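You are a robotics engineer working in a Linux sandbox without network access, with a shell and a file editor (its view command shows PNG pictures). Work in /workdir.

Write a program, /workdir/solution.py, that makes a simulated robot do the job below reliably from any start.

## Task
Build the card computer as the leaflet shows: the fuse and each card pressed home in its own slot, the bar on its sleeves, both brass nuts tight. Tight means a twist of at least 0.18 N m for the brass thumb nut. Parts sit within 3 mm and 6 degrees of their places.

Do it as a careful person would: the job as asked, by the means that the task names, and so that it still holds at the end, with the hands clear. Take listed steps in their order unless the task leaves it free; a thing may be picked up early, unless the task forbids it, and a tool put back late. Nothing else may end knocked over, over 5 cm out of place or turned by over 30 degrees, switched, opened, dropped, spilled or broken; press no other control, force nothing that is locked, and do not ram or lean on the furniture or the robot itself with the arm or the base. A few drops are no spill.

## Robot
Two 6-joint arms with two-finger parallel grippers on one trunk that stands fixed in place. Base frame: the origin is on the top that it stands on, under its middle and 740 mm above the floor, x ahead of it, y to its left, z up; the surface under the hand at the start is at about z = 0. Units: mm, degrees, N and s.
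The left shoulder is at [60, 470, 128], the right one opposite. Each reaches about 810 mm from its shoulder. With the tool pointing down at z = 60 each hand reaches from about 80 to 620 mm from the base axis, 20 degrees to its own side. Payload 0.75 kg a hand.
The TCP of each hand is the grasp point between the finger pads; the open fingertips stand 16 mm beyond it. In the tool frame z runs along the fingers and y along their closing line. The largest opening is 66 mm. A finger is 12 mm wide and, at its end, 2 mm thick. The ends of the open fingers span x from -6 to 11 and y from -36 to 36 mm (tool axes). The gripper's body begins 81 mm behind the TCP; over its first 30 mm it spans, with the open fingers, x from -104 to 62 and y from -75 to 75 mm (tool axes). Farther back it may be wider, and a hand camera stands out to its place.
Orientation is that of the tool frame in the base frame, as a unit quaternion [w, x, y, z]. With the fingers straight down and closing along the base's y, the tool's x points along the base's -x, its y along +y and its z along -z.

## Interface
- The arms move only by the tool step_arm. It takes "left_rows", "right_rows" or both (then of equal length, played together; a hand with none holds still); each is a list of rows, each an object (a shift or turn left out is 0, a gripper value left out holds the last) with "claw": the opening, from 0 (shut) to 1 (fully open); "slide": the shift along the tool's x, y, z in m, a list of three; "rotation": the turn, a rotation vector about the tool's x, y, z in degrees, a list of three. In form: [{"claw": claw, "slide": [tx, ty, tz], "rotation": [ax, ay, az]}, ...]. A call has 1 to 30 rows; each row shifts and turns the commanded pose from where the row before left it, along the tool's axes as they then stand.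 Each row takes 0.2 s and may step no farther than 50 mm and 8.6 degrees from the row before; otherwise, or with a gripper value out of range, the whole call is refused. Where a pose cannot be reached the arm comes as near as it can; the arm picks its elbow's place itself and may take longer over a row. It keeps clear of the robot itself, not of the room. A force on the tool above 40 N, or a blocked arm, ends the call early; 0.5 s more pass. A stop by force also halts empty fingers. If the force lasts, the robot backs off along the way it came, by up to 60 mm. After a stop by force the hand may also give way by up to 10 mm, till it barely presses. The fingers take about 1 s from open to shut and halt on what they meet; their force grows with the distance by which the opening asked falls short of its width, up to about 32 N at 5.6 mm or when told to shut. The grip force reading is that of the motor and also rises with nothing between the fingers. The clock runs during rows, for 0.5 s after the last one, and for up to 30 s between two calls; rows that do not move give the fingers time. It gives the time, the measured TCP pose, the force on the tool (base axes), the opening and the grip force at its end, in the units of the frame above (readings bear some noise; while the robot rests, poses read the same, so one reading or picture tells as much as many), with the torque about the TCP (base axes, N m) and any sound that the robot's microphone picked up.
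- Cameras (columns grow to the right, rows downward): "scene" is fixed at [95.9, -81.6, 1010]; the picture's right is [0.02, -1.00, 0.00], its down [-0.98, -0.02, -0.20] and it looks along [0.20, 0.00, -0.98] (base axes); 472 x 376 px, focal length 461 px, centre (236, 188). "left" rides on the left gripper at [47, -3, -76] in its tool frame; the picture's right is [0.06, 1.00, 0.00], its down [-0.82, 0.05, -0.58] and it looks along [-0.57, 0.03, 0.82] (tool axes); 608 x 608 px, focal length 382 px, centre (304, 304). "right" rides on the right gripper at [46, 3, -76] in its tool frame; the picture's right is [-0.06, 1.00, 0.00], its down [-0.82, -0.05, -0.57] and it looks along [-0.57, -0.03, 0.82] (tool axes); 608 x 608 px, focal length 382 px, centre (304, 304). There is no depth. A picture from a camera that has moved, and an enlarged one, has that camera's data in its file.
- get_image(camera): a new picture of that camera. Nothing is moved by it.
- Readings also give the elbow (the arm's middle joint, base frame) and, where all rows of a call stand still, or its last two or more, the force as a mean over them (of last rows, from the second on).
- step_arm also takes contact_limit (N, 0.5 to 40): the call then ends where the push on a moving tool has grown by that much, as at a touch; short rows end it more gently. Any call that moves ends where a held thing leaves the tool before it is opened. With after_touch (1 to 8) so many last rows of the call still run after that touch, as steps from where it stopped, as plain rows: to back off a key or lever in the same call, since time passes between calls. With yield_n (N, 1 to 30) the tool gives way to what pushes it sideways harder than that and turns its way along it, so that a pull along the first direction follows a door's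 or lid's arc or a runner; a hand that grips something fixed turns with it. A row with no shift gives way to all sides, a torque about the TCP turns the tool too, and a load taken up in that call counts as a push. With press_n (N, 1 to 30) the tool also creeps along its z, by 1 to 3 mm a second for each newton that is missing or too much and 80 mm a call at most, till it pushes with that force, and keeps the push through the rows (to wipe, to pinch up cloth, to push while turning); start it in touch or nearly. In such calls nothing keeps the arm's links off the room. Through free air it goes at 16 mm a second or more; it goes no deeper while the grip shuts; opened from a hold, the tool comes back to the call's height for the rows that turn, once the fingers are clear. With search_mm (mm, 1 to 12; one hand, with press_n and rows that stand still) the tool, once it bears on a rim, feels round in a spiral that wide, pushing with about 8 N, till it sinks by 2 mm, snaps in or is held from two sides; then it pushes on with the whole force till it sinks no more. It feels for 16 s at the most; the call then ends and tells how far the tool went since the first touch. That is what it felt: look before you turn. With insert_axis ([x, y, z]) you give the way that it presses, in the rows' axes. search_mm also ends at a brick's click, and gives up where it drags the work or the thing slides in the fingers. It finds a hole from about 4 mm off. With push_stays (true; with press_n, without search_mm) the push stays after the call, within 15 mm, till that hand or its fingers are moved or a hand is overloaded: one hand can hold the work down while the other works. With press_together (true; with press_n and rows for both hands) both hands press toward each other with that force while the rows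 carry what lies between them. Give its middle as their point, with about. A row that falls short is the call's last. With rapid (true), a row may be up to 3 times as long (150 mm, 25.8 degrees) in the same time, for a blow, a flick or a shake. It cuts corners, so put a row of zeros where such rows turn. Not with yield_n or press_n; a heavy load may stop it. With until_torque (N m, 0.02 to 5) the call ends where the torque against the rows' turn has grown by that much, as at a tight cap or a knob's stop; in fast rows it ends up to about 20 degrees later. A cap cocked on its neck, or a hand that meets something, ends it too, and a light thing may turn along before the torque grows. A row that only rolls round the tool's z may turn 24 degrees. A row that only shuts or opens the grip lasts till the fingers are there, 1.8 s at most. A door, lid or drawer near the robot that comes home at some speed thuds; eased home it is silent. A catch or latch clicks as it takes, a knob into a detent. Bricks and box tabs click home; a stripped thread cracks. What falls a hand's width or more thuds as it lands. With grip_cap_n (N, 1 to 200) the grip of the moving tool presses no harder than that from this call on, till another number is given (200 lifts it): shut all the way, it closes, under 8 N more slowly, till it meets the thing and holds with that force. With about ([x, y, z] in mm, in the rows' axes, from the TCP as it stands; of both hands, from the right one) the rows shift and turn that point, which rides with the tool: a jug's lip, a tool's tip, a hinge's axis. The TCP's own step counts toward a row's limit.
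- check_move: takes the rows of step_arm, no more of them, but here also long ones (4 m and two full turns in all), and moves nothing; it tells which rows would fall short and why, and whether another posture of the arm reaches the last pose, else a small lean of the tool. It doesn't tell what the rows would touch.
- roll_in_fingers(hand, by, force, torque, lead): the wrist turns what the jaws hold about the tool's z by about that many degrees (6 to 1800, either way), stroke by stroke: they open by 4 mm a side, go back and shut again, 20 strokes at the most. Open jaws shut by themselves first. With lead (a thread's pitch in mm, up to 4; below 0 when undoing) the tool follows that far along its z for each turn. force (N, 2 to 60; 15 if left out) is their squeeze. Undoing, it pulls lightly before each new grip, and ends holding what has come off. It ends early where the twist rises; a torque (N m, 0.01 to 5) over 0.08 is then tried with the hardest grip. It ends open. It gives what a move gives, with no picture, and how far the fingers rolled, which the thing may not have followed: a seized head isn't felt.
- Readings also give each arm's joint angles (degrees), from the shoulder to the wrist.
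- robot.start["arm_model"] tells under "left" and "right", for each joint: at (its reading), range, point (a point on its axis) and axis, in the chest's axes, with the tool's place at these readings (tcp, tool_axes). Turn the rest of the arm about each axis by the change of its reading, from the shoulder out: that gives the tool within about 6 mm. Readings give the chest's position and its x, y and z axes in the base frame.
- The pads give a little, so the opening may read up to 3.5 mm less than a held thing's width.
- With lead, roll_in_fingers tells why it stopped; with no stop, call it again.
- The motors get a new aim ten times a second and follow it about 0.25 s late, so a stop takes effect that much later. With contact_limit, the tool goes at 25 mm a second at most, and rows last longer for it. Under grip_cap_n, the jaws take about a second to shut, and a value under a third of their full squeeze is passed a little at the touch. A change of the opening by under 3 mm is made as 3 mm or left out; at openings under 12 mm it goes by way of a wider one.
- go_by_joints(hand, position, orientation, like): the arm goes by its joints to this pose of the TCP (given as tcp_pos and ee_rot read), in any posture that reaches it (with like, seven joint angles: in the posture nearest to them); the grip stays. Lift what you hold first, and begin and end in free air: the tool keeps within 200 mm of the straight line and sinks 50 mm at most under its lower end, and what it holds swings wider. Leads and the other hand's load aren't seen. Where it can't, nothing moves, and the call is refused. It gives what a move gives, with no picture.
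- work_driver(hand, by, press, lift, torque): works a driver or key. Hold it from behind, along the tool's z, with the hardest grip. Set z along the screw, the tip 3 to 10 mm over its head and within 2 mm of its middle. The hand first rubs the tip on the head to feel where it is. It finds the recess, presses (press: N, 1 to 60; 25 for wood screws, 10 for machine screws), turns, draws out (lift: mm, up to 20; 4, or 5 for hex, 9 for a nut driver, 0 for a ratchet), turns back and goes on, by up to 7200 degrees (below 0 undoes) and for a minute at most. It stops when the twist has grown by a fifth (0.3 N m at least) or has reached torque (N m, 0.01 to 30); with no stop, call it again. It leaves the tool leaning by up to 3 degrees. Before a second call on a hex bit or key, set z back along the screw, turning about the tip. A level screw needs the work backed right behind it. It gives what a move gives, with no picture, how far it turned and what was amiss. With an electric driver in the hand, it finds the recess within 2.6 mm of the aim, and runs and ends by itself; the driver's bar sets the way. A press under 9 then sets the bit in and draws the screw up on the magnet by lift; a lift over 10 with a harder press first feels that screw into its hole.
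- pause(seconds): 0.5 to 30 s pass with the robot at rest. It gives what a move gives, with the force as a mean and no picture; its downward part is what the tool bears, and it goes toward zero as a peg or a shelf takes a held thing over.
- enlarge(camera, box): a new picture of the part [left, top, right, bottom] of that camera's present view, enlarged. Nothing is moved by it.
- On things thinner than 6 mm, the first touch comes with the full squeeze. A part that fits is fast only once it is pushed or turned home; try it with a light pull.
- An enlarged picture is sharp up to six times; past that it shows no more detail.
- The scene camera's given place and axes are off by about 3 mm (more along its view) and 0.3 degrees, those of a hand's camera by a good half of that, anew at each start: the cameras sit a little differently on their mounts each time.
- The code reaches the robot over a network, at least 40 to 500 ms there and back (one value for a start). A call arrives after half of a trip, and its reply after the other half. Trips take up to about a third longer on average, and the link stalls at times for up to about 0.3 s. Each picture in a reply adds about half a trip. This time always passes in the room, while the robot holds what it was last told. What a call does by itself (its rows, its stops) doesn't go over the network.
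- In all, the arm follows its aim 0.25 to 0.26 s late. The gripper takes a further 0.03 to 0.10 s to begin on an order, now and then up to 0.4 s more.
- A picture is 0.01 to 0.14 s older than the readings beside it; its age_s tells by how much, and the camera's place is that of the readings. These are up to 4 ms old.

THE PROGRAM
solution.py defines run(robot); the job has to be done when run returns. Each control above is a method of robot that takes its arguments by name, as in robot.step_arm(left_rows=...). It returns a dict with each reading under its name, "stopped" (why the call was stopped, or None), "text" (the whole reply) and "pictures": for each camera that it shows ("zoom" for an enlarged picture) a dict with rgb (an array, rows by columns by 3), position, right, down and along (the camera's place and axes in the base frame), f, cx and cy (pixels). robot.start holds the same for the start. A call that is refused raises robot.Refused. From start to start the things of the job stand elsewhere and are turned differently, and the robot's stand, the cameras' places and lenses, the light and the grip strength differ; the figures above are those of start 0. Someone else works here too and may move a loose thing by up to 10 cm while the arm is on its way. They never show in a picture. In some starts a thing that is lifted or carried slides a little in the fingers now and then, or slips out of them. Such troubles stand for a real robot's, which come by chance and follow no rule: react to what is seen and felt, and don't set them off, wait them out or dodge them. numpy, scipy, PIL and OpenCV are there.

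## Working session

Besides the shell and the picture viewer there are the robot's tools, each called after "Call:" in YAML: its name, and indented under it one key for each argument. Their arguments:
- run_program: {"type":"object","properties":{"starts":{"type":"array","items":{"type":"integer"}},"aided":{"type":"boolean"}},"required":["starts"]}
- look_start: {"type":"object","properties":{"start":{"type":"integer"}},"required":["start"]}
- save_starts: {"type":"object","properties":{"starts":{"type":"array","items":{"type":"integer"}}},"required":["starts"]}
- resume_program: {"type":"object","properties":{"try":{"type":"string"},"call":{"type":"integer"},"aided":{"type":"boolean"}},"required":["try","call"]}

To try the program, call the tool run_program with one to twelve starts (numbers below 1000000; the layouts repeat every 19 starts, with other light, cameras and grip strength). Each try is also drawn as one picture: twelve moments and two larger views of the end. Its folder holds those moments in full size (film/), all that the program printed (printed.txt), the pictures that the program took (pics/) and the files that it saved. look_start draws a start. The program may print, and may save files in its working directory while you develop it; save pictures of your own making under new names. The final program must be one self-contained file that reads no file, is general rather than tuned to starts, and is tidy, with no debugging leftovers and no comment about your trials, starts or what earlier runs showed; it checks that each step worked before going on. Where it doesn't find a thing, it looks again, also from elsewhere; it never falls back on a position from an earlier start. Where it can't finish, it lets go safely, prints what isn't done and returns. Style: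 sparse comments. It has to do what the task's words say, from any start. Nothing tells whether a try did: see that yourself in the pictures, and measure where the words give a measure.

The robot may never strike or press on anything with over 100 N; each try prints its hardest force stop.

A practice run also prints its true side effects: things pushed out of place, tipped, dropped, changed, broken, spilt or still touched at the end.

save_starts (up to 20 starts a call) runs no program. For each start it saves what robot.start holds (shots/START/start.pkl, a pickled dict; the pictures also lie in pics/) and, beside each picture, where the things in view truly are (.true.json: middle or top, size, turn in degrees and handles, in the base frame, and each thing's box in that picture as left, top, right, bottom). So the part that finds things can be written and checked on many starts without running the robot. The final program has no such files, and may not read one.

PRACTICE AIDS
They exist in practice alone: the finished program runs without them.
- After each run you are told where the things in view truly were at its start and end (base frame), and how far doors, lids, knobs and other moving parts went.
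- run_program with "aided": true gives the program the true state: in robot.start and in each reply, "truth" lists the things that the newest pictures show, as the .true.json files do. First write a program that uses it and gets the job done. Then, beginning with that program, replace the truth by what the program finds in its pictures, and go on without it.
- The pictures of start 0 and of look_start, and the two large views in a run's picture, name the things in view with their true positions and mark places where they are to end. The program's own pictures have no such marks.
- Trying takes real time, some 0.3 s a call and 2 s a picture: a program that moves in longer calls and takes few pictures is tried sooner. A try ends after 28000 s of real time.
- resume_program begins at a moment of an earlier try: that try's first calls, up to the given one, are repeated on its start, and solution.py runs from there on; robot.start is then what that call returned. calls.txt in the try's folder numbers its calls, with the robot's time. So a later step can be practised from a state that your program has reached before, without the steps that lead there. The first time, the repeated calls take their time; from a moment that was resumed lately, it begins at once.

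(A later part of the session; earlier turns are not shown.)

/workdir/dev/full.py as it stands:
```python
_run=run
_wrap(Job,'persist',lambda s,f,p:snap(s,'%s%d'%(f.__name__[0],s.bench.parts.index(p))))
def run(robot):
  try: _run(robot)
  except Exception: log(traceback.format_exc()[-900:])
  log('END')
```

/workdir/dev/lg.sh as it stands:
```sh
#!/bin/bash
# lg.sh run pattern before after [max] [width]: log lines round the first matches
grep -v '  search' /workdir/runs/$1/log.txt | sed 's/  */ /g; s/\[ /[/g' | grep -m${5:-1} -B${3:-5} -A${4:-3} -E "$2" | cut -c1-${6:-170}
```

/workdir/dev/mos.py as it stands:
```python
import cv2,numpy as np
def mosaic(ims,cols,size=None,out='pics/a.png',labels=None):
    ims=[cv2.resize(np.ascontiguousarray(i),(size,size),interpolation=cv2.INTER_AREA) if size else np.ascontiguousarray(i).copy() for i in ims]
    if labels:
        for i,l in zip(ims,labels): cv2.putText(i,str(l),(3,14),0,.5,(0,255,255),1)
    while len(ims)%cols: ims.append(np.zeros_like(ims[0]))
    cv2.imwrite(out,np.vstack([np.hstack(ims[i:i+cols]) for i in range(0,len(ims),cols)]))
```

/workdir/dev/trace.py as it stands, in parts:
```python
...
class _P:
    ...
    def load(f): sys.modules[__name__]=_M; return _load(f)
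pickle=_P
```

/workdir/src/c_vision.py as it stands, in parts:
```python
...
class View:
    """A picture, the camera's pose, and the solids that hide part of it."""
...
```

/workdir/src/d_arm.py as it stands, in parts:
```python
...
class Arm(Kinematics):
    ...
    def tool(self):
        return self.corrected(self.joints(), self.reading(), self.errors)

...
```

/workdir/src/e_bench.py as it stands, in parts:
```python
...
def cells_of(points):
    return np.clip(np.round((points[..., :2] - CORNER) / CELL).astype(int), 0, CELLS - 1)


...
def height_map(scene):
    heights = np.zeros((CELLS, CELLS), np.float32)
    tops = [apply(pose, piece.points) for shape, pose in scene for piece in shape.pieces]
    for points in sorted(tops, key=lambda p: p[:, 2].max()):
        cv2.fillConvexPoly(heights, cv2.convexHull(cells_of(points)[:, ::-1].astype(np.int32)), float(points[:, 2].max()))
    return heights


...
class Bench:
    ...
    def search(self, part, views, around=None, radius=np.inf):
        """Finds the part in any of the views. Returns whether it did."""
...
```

View /tmp/k.png

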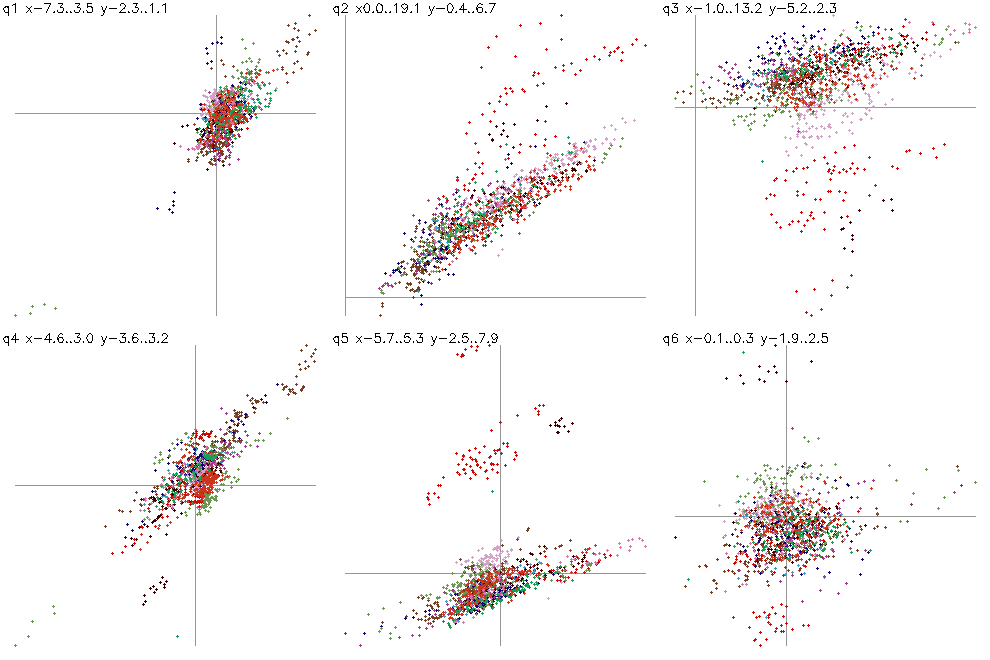

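```bash
cd /workdir; dev/lg.sh 035_start11 'FETCH sleeve' 0 400 2 230 | awk '/FETCH sleeve/{n++} n==2' | grep -v -E 'locate|claw' | head -42
```

```text
[643 971s] FETCH sleeve
[643 971s] plan sleeve 1.71 right True pick [53.1 37.5 65.3 16.1 63.2 138. ] lean 20 put [77.1 2.6 117.8 -15.2 73.4 -50.8] lean 20 
[649 994s] travel miss [-0.4 -1.2 -11.4]
[650 994s] confirm True moved [-7.2 -9. 5.6 -0.1 0.1 -0. ] at [64.9 217.8 5.2 -0.2 0. -0. ]
[652 998s] settle True 2 [-0.2 -0.1 1.3 0.2 0.1 -0.2]
[653 998s] confirm True moved [0.3 0.4 3.8 -0.1 0. -0. ] at [65.2 218.1 9.1 -0.3 0. -0. ]
[654 1001s] settle True 1 [0.4 1.2 1.8 0.2 -0.3 -0.2]
[660 1010s] lower 5 [0.4 0.2 1.5 0.1 0. 0.1] left -1.5 F 104/2 102/2 99/1 93/2 83/1
[667 1019s] lift 6 [-0.1 0.9 34.1 -1.1 0.3 -0.2]
[667 1019s] INSERT sleeve
[670 1033s] travel miss [1.9 -5.7 7.6]
[671 1038s] watch True [-197.5 313.5 237. ]
[674 1038s] inspect f026 0.89 167 2 held moved [-0.3 0.1 1. 0. 1.6 -0. ] at [-112.3 2.2 131.1 0.5 -3.2 -134.9]
[676 1044s] settle True 2 [-0.2 -0.1 -1.2 -0.4 -0.1 0. ]
[679 1044s] inspect f027 0.86 165 2 held moved [-0.5 -0.3 -0.2 0.9 -2.9 0.8] at [-113.4 3.9 121.7 -0. 4.4 -135.4]
[680 1047s] settle True 1 [0.6 0.1 -0.2 -0.3 0.1 0.1]
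[683 1047s] inspect f028 0.86 166 2 held moved [0.7 0.2 1. -0.9 2.7 -0.9] at [-110.6 -3.9 120.2 0.3 -3.4 -134.5]
[685 1053s] settle True 2 [-0. -0.6 0.3 0.1 -0. 0.1]
[688 1053s] inspect f029 0.87 165 2 held moved [-0.7 -0.1 -0.9 0.8 -2.9 0.8] at [-114.1 4.5 120.7 -0.2 3.8 -135.5]
[700 1067s] lower 12 [0.1 4.5 -102.3 0.9 0.1 0.6] left 101.9 F 192/3 188/3 187/9 187/7 187/9 187/14 187/14 186/12 186/11 186/11 186/14 186/4
[703 1070s] lift 3 [-1.2 1.2 14.3 -0.6 0.9 0.9]
[706 1070s] inspect f030 0.83 153 2 held moved [-0.1 -0.3 -1.6 1.9 -3.5 0.3] at [-115.8 0.9 127.4 -1.2 3.6 -134.4]
[708 1076s] settle True 2 [-0.6 0.4 0. 0.2 0.1 -0.1]
[711 1076s] inspect f031 0.82 154 2 held moved [-0.4 -0.1 0. 0.2 -1. 0.3] at [-112.1 0.9 120.3 -0.1 1. -135. ]
[724 1091s] lower 13 [1.3 2.6 -103. 1.1 -0.2 -0. ] left 103.1 F 189/2 186/4 186/12 186/13 186/12 186/8 186/11 186/10 186/13 186/11 186/11 186/14 186/3
[727 1095s] lift 3 [-0.2 1. 12.2 -0.9 1.2 0.3]
[730 1095s] inspect f032 0.87 149 2 held moved [0.3 -0.1 -1.1 0.4 -1.1 0.1] at [-115.7 -1.3 125.7 -2.8 -0.1 -134.6]
[731 1098s] settle True 1 [0.9 -0.4 1.1 0.2 -0.2 -0.1]
[734 1098s] inspect f033 0.81 149 2 held moved [0. -0. -0. 0.1 -0.5 0.2] at [-113. 0.9 119.4 -0.4 0.5 -135.1]
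[777 1149s] lower 43 [-7.6 2.5 -3.7 -0.2 -0. -0.2] left 3.5 F 136/7 134/7 131/9 130/9 128/8 126/10 124/9 122/11 121/10 120/10 117/10 116/9 115/10 112/10 110/8 105/6 99/8 98/10 96/8 90/4 87/11 86/10 85/18 85/21 85/23 85/20 85/19 85
[786 1163s] lift 9 [-5. 3. 109.9 -0.1 1.2 -1. ]
[789 1163s] inspect f034 0.81 153 2 held moved [1.2 -0.1 -0.5 -0.8 -1.9 -0.2] at [-112.4 0.6 124. -3.3 2.6 -136.1]
[791 1168s] settle True 2 [0.4 -0. -1.1 -0.3 -0.4 0. ]
[793 1168s] inspect f035 0.73 150 2 held moved [0.1 -0.1 0.2 0.1 0.3 0.2] at [-111.8 -0.2 121.5 0.1 0.2 -135.1]
[835 1216s] lower 42 [-9.9 3.4 -13.3 -0.1 0. -0.3] left 13.2 F 145/6 139/6 133/7 130/8 129/10 127/10 125/10 122/10 121/10 118/10 116/10 114/11 113/10 111/10 109/10 107/12 106/13 105/12 101/7 99/10 97/10 95/9 94/18 94/17 94/19 94/1
[844 1230s] lift 9 [0. 0.6 103.3 -0.1 1.7 -0.5]
[847 1230s] inspect f036 0.79 155 2 held moved [1.2 0.2 1.5 -0.9 7.5 -0.1] at [-98.1 -10.6 125.9 0.7 -8.4 -134.8]
[849 1236s] settle True 2 [-0.3 -0.5 -1.3 -0.3 -0. 0.2]
[851 1236s] inspect f037 0.85 160 2 held moved [-0.4 0.1 0.8 -0. 0.3 0. ] at [-111.6 0.2 120.9 0.2 0.1 -135.3]
[861 1248s] lower 10 [-1. -0.2 -102.7 -0. 0.3 0.1] left 102.6 F 191/3 187/2 186/13 185/17 185/17 185/18 185/17 185/15 185/15 186/8
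[864 1252s] lift 3 [-0.3 0.8 13.1 -0.5 1. 0.4]
[866 1252s] inspect f038 0.85 159 2 held moved [0. -0. -0.3 0. 0.4 0. ] at [-112.3 0.3 125.6 -0.8 -0.6 -134.6]
```

```bash
cd /workdir; for s in 1 4 5 7 8 9 18; do echo "== $s"; dev/lg.sh 035_start$s 'TROUBLE in travel' 40 0 1 190 | grep -E 'plan|INSERT|FETCH|TROUBLE|watch|SURVEY|SET|PRESS|lift' | tail -5; done; dev/lg.sh 035_start0 'TEXT left' 60 0 1 | grep -E 'plan|TEXT'
```

```text
== 1
[1144 1833s] FETCH sleeve
[1144 1833s] plan sleeve 2.92 right True pick [57.2 44.7 59.4 17.8 40.6 152.8] lean 40 put [92.9 5.8 122.7 -46.6 65. -60.4] lean 40 
[1167 1878s] lift 6 [-0. 1.2 31. -1.1 0.2 -0.2]
[1167 1878s] INSERT sleeve
[1167 1878s] TROUBLE in travel no clear way for the right arm
== 4
[325 460s] PRESS processor card
[350 497s] lift 4 [0.5 -0.4 29.3 -1.2 0.6 0.1]
[354 499s] FETCH memory card
[354 499s] plan memory card 0.87 right True pick [76.1 35.5 65.4 -2.8 80.4 -15.7] lean 2 put [60.7 8.7 106.2 -1.1 66.7 -31.5] lean 0 
[354 499s] TROUBLE in travel no clear way for the left arm
== 5
[359 517s] FETCH memory card
[359 517s] plan memory card 6.85 left True pick [82. 7.1 117.1 8.6 20.1 -9.6] lean 35 put [74.9 36.1 68.9 15.1 40.8 -19.6] lean 35 
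[380 552s] lift 6 [0.6 -1.6 46.4 0.8 -0.6 0.3]
[380 552s] INSERT memory card
[380 552s] TROUBLE in travel no clear way for the left arm
== 7
[400 580s] watch True [-166.1 150.7 180.2]
[448 636s] lift 4 [0.2 1.4 31.2 -0.5 0.6 -0.4]
[451 636s] FETCH fuse
[451 636s] plan fuse 4.81 right False pick [46.1 49.4 57.4 -15.9 47.9 35.5] lean 30 put [104.6 -4.3 146.9 -28.1 57.8 140.8] lean 30 [-233.3 -90.7 4.4 -58.1 75.7 58.1]
[451 636s] TROUBLE in travel no clear way for the left arm
== 8
[756 1218s] FETCH fuse
[756 1218s] plan fuse 1.66 right True pick [75.6 41.8 70.6 15.5 86.9 44.3] lean 25 put [94.5 22.8 125.3 -72.6 71.6 145.6] lean 65 
[774 1253s] lift 4 [-0.9 -1.2 15.9 -1.4 0.2 -0.5]
[774 1253s] INSERT fuse
[774 1253s] TROUBLE in travel no clear way for the right arm
== 9
[842 1568s] plan fuse 10.64 right False pick [54.9 -25.3 160.2 0.8 35.3 -2.5] lean 9 put [65.7 -7.9 144.7 7. 33.6 -27.6] lean 10 [-185. -146. 4.4 -69.3 69.3 69.3]
[845 1582s] TROUBLE in fetch the fuse is not where it was
[856 1599s] lift 10 [45.4 -29.8 20.4 -0.5 0.1 -1.1]
[856 1599s] SURVEY
[856 1599s] TROUBLE in travel no clear way for the right arm
== 18
[345 480s] PRESS processor card
[367 521s] lift 4 [0.8 0.3 30.7 -0.8 0.1 -0.4]
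[369 522s] FETCH memory card
[369 522s] plan memory card 3.17 right True pick [84.9 38.8 59.3 3.3 88. 8.1] lean 5 put [60.3 10.6 103.3 1.7 71.5 -21.8] lean 5 
[370 524s] TROUBLE in travel no clear way for the right arm
[172 279s] plan serial card 4.67 right True pick [63.2 39.5 61.5 15.7 57.4 135.6] lean 25 put [38.7 23.3 88.1 23. 53.3 115.2] lean 25 
[279 438s] plan processor card 4.57 left True pick [48.9 10.1 110. 18.3 38.5 137.2] lean 25 put [67. 35.8 67.3 12.4 54.3 153.1] lean 25 
[369 566s] TEXT left hand out of reach, approached as far as the arm can: row 1 (row 1: the arm can't take that pose from this posture; short by 0.0 mm and 3.0 degrees)
```

```bash
cd /workdir/runs/035_start11; python3 -c "
import cv2,numpy as np
ims=[cv2.imread(f'f0{n}.jpg') for n in (27,28)]
cv2.imwrite('/tmp/a.jpg',cv2.resize(np.vstack(ims),None,fx=.85,fy=.85))"
```

```text
(no output)
```

View /tmp/a.jpg

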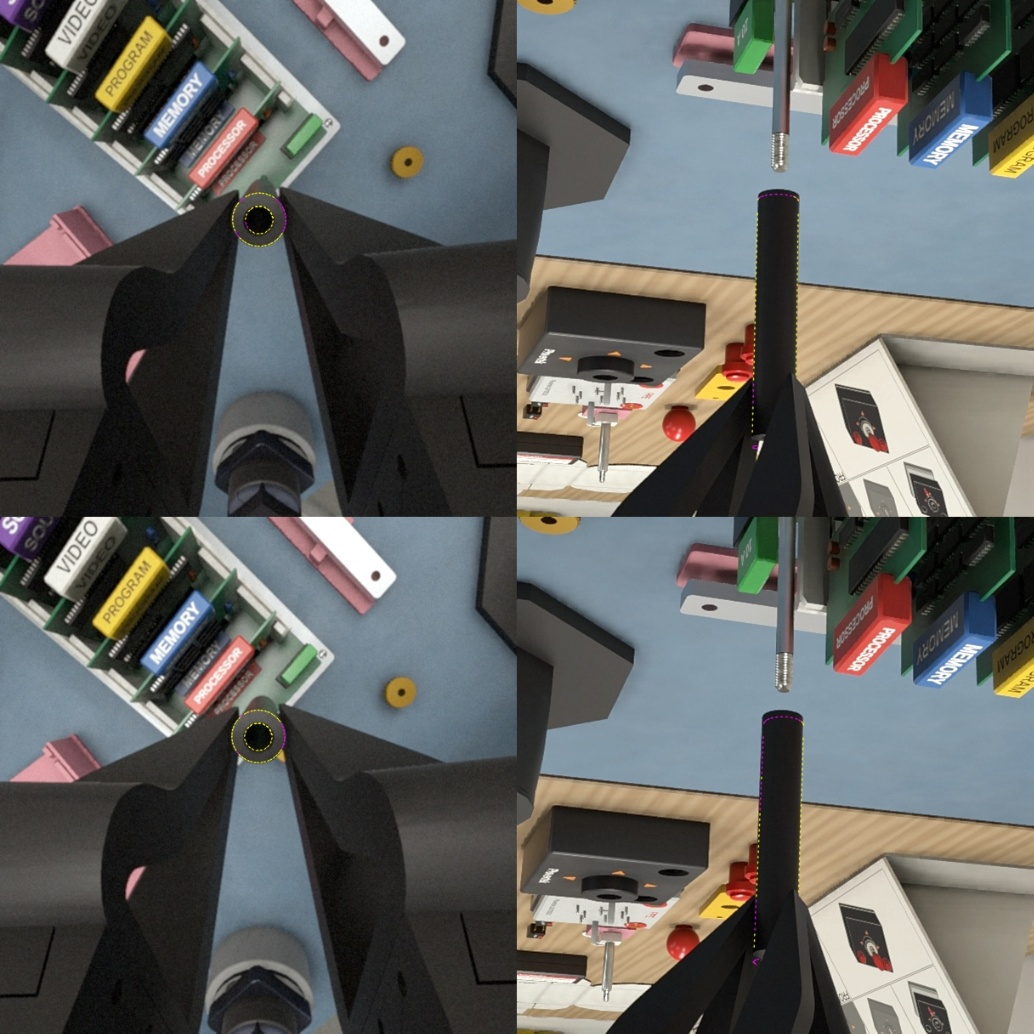

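```bash
cd /workdir/dev; grep -n "def loadfit" -A12 lib.py | head -30; cat > t15.py <<'E'
from lib import *
import re,types
sys.modules['__main__'].__dict__.update(globals())
class U(pickle.Unpickler):
    def find_class(s,m,n): return globals()[n] if n in globals() and m not in('numpy','builtins') and not m.startswith('numpy') else super().find_class(m,n)
for s in (1,4,7,11):
    d=f'/workdir/runs/035_start{s}/'; name=''; out={}
    for l in open(d+'log.txt'):
        if 'INSERT' in l: name=l.split()[3]+l.split()[0]
        m=re.search(r'inspect (f\d+)',l)
        if m:
            v,shape,guess,scene,spread,pivot,reach,pose=U(open(d+m[1]+'.pkl','rb')).load()
            y=(inv(pose)@pivot)[:3,1]   # closing line in part axes
            H=inv(pivot)@pose
            if name[:3] in('sle','nut'): e='%.1f/%.1f'%(np.degrees(y[2]),(H@[0,0,66 if name[0]=='s' else 9,1])[1])
            else: k=np.argmax(abs(y)); e=','.join('%.1f'%np.degrees(y[i]) for i in range(3) if i!=k)
            out.setdefault(name,[]).append(e)
    print(s,' | '.join(k[:4]+' '+' '.join(v[:7]) for k,v in out.items()))
E
python3 t15.py
```

```text
40:def loadfit(path):
41-    V,shape,guess,scene,spread,pivot,reach,pose=pickle.load(open('/workdir/runs/'+path+'.pkl','rb'))
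42-    return [View(dict(rgb=cv2.imdecode(r,1),f=f,cx=c[0]+.5,cy=c[1]+.5),T,B) for r,f,c,T,B in V],shape,guess,scene,spread,pivot,reach,pose
43-def scatter(pairs,path,cols=3,size=330,groups=None):
44-    ims=[]
45-    for title,x,y in pairs:
46-        im=np.full((size,size,3),255,np.uint8); lo=np.minimum([x.min(),y.min()],0); hi=np.maximum([x.max(),y.max()],0)
47-        px=lambda a,b:(int(15+(a-lo[0])/(hi[0]-lo[0])*(size-30)),int(size-15-(b-lo[1])/(hi[1]-lo[1])*(size-30)))
48-        cv2.line(im,px(lo[0],0),px(hi[0],0),(150,)*3); cv2.line(im,px(0,lo[1]),px(0,hi[1]),(150,)*3)
49-        for i,(a,b) in enumerate(zip(x,y)):
50-            g=0 if groups is None else int(groups[i]); cv2.circle(im,px(a,b),1,((g*83)%220,(g*151)%200,(g*47+60)%230),-1)
51-        cv2.putText(im,'%s x%.1f..%.1f y%.1f..%.1f'%(title,lo[0],hi[0],lo[1],hi[1]),(2,12),0,.42,(0,0,0)); ims.append(im)
52-    while len(ims)%cols: ims.append(ims[0]*0+255)
1 vide -0.1,0.4 0.1,0.3 | soun -0.1,0.5 0.1,0.4 | seri -0.1,-0.5 -0.1,-0.3 | proc -0.3,0.7 -0.2,0.4 | memo 0.2,0.1 0.2,0.0 | prog -0.2,0.5 -0.3,0.5 -0.6,0.4 | fuse 0.2,0.1 0.0,0.2 | slee -0.1/-0.1 0.1/-0.2 | slee 0.1/0.1
4 vide 0.2,-0.4 0.2,-0.3 | soun -0.1,-0.3 -0.1,-0.1 | seri -0.1,0.6 -0.2,0.4 | proc -0.2,-0.0 -0.2,0.2 | memo 0.3,-0.2 0.2,-0.2 | prog -0.2,-0.1 -0.2,0.1 0.2,0.3 | fuse 0.4,0.0 0.3,-0.2 0.2,-0.3 | slee -0.4/-0.2 -0.5/-0.2 | slee -0.0/-0.0 0.0/0.1 0.6/0.0 0.6/0.1 | bar[ -0.0,0.4 0.0,0.4 0.2,1.1 0.2,1.2 -0.5,1.1 -0.5,1.1 -0.5,0.7
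7 vide 0.1,0.0 -0.0,-0.1 | soun 0.3,0.9 0.2,0.8 | seri 0.1,0.6 0.1,0.4 | proc 0.0,0.0 -0.0,0.1 | memo 0.0,0.9 0.2,0.6 | prog 0.2,0.4 0.2,0.4 0.1,0.3 0.0,0.7 | fuse -1.1,0.4 -1.0,0.5 | slee 0.3/-0.1 0.2/-0.1 | slee -0.2/-0.0 -0.1/-0.1 | bar[ -0.1,0.5 -0.1,0.5 0.1,0.5 0.0,0.5 | nut[ 2.6/0.2 -0.2/0.0 1.3/-0.1 | nut[ -1.8/-0.0 -1.8/-0.0 -1.5/-0.0 -1.6/0.0
11 vide 0.1,0.1 0.1,0.2 | soun 0.0,0.7 0.2,0.7 | seri 0.2,0.8 0.3,0.4 | proc -0.8,0.8 -0.7,0.8 | memo 0.3,0.3 0.2,0.4 | prog 0.2,0.1 0.2,0.1 | fuse -0.2,0.3 0.3,0.4 | slee -0.3/0.4 -0.3/0.5 | slee 0.0/0.1 1.1/-0.2 0.1/-0.1 1.1/-0.1 2.9/-0.4 3.2/-0.4 3.6/-0.5 | slee -0.0/-0.1 -0.1/0.2 -0.1/0.3 1.3/-0.0 0.0/0.1 0.9/0.0 0.6/0.0
```

```bash
cd /workdir/dev; cat >> lib.py <<'E'
class _U(pickle.Unpickler):
    def find_class(s,m,n): return globals()[n] if n in globals() and m!='builtins' and not m.startswith(('numpy','scipy')) else super().find_class(m,n)
def loadjob(path):
    job,n=_U(open('/workdir/runs/'+path,'rb')).load(); old=job.bench.parts; job.bench.parts=Bench().parts
    for p,o in zip(job.bench.parts,old): p.pose,p.done,p.held,p.plan,p.moves=o.pose,o.done,o.held,getattr(o,'plan',None),o.moves
    return job
def loadfit(path):
    V,shape,guess,scene,spread,pivot,reach,pose=_U(open('/workdir/runs/'+path+'.pkl','rb')).load()
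    return [View(dict(rgb=cv2.imdecode(r,1),f=f,cx=c[0]+.5,cy=c[1]+.5),T,B) for r,f,c,T,B in V],shape,guess,scene,spread,pivot,reach,pose
def mapim(job,title=''):
    h=np.maximum(job.bench.ground,height_map(job.bench.scene())); im=cv2.applyColorMap((255*np.sqrt(np.minimum(h,280)/280)).astype(np.uint8),cv2.COLORMAP_JET)
    for a in job.arms:
        i,j=cells_of(a.tool()[:3,3]); cv2.circle(im,(int(j),int(i)),4,(255,255,255),1)
    im=np.ascontiguousarray(im[80:450,70:590][::-1,::-1]); cv2.putText(im,title,(4,16),0,.6,(255,255,255),2); return im
E
python3 - <<'E'
from lib import *
ims=[mapim(loadjob(f'035_start{s}/job_{n}.pkl'),f'{s} {n}') for s,n in((4,'i4'),(18,'i4'),(5,'i4'),(1,'i8'),(0,'i6'),(16,'m6'))]
cv2.imwrite('/tmp/a.png',np.vstack([np.hstack(ims[i:i+2]) for i in(0,2,4)]))
E
```

```text
Traceback (most recent call last):
  File "<stdin>", line 2, in <module>
  File "/workdir/dev/lib.py", line 57, in loadjob
    job,n=_U(open('/workdir/runs/'+path,'rb')).load(); old=job.bench.parts; job.bench.parts=Bench().parts
             ~~~~^^^^^^^^^^^^^^^^^^^^^^^^^^^^
FileNotFoundError: [Errno 2] No such file or directory: '/workdir/runs/035_start4/job_i4.pkl'
```

View /tmp/a.png

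```text
The path /tmp/a.png does not exist. Please provide a valid path.
```

```bash
cd /workdir/dev; ls ../runs/035_start4/job* | xargs -n1 basename | tr '\n' ' '; sed -i "s/f.__name__\[0\]/'m' if f==s.move_aside else 'i'/" full.py; python3 - <<'E'
from lib import *
ims=[mapim(loadjob(f'035_start{s}/job_{n}.pkl'),f'{s} {n}') for s,n in((4,'w4'),(18,'w4'),(5,'w4'),(1,'w8'),(0,'w6'),(16,'w6'))]
cv2.imwrite('/tmp/a.png',np.vstack([np.hstack(ims[i:i+2]) for i in(0,2,4)]))
E
```

```text
job_w0.pkl job_w1.pkl job_w2.pkl job_w3.pkl job_w4.pkl job_w5.pkl job_w6.pkl job_w7.pkl job_w8.pkl job_w9.pkl 
```

View /tmp/a.png

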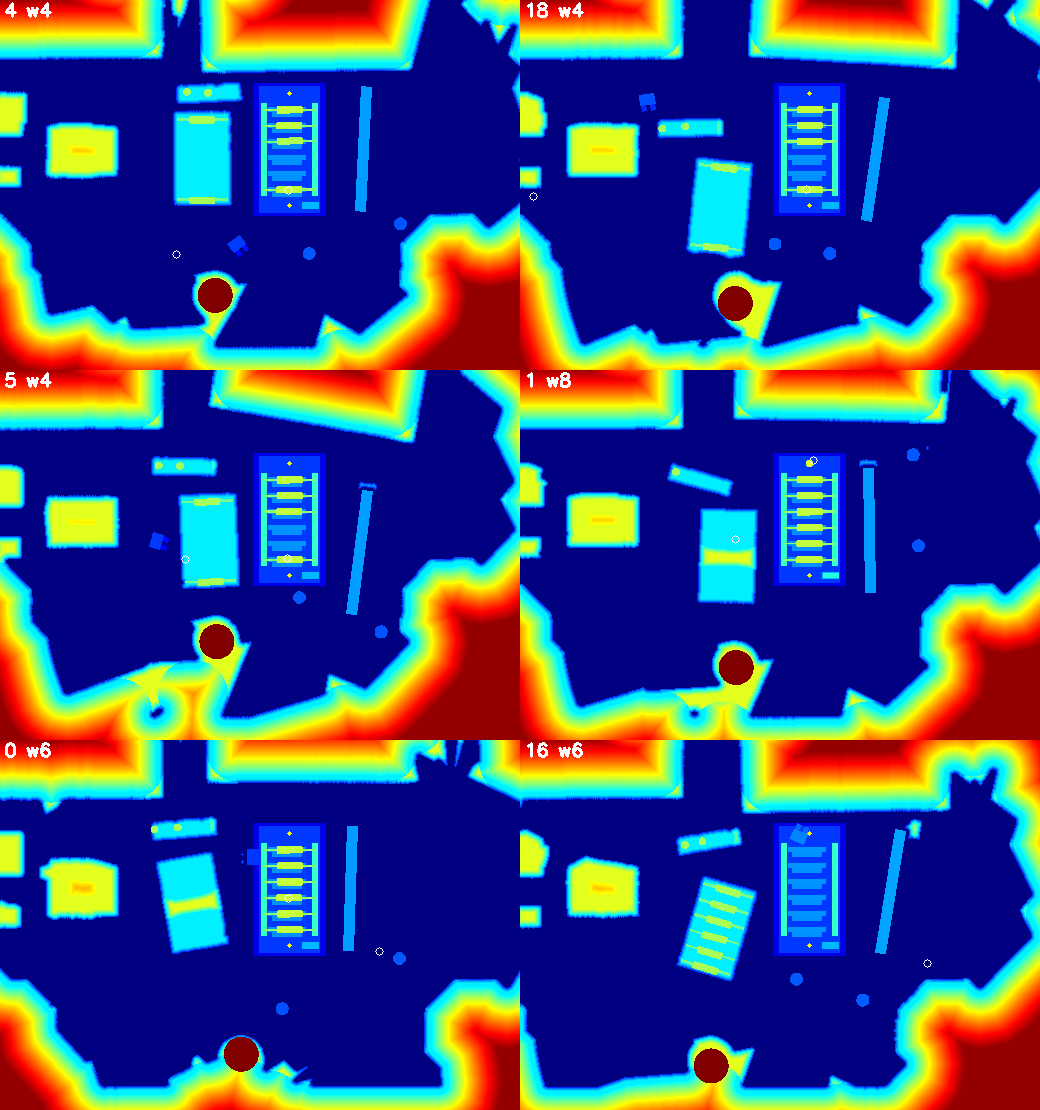

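```bash
cd /workdir; for s in 0 1 4 5 8 9 11 18; do grep -E 'TEXT|plan |PRESS|SURVEY|watch|SET' runs/035_start$s/log.txt | sed 's/  */ /g' | awk -v s=$s '/TEXT/{if(p!=q){print s": "substr(p,1,150); q=p}; sub(/out of reach, approached as far as the arm can: /,""); print "      "substr($0,1,170); next}{p=$0}'; done | head -48
```

```text
0: [303 490s] watch True [-184.2 -176.3 195.7]
      [369 566s] TEXT left hand row 1 (row 1: the arm can't take that pose from this posture; short by 0.0 mm and 3.0 degrees)
0: [659 1010s] watch True [-122.3 -179.7 203.8]
      [707 1064s] TEXT left hand row 1 (row 1: the arm can't take that pose from this posture; short by 0.0 mm and 3.0 degrees)
1: [1175 1891s] SET DOWN sleeve [ 91.6 264.8 10.7 0.2 0.1 -0. ]
      [1188 1910s] TEXT heard: thud
8: [210 387s] watch True [-26.9 186.2 195.7]
      [256 445s] TEXT right hand row 1 (row 1: the arm can't take that pose from this posture; short by 0.0 mm and 4.0 degrees)
8: [560 919s] watch True [-151.4 184.7 196.7]
      [605 977s] TEXT right hand row 1 (row 1: the arm can't take that pose from this posture; short by 0.0 mm and 3.0 degrees)
9: [495 863s] watch True [-123.7 184.1 193.8]
      [544 932s] TEXT right hand row 1 (row 1: the arm can't take that pose from this posture; short by 0.0 mm and 3.0 degrees)
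9: [697 1306s] SET DOWN fuse [-184.4 -236.1 4.4 -46.7 80.9 46.7]
      [735 1374s] TEXT right hand row 2 (row 2: the arm would meet the robot's body; short by 3.0 mm and 0.0 degrees)
      [752 1402s] TEXT right hand row 3 (row 3: the arm would meet the robot's body; short by 3.0 mm and 0.0 degrees)
9: [798 1480s] plan fuse 1.37 right True pick [ 57.4 2.4 137.1 -0.9 64.7 0.1] lean 25 put [ 94.7 23.1 125. -71.8 71.5 147.3] lean 65 
      [801 1487s] TEXT right hand row 17 (row 17: joint 5 at its end (1 is at the shoulder); short by 26.0 mm and 3.0 degrees)
      [802 1488s] TEXT right hand row 1 (row 1: joint 5 at its end (1 is at the shoulder); short by 9.0 mm and 1.0 degrees)
      [806 1500s] TEXT right hand row 5 (row 5: joint 5 at its end (1 is at the shoulder); short by 20.0 mm and 3.0 degrees)
9: [812 1510s] SURVEY
      [817 1526s] TEXT right hand row 5 (row 5: the arm would meet the robot's body; short by 6.0 mm and 1.0 degrees)
      [819 1530s] TEXT right hand row 12 (row 12: the arm would meet the robot's body; short by 2.0 mm and 5.0 degrees)
      [821 1531s] TEXT right hand row 1 (row 1: the arm would meet the robot's body; short by 8.0 mm and 2.0 degrees)
      [823 1533s] TEXT right hand row 3 (row 3: the arm would meet the robot's body; short by 9.0 mm and 2.0 degrees)
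9: [842 1568s] plan fuse 10.64 right False pick [ 54.9 -25.3 160.2 0.8 35.3 -2.5] lean 9 put [ 65.7 -7.9 144.7 7. 33.6 -27.6] lean 10 [-185. -146. 4.4 -6
      [843 1582s] TEXT right hand row 24 (row 24: the arm is stretched; short by 10.0 mm and 0.0 degrees)
      [844 1582s] TEXT right hand row 1 (row 1: the arm would meet the robot's body; short by 5.0 mm and 0.0 degrees)
      [851 1594s] TEXT right hand row 7 (row 7: the arm would meet the robot's body; short by 4.0 mm and 0.0 degrees)
      [852 1595s] TEXT right hand row 1 (row 1: the arm would meet the robot's body; short by 4.0 mm and 0.0 degrees)
      [853 1596s] TEXT right hand row 1 (row 1: the arm would meet the robot's body; short by 4.0 mm and 0.0 degrees)
      [854 1597s] TEXT right hand row 1 (row 1: the arm would meet the robot's body; short by 4.0 mm and 0.0 degrees)
      [855 1598s] TEXT right hand row 1 (row 1: the arm would meet the robot's body; short by 4.0 mm and 0.0 degrees)
      [856 1599s] TEXT right hand row 1 (row 1: the arm would meet the robot's body; short by 4.0 mm and 0.0 degrees)
```

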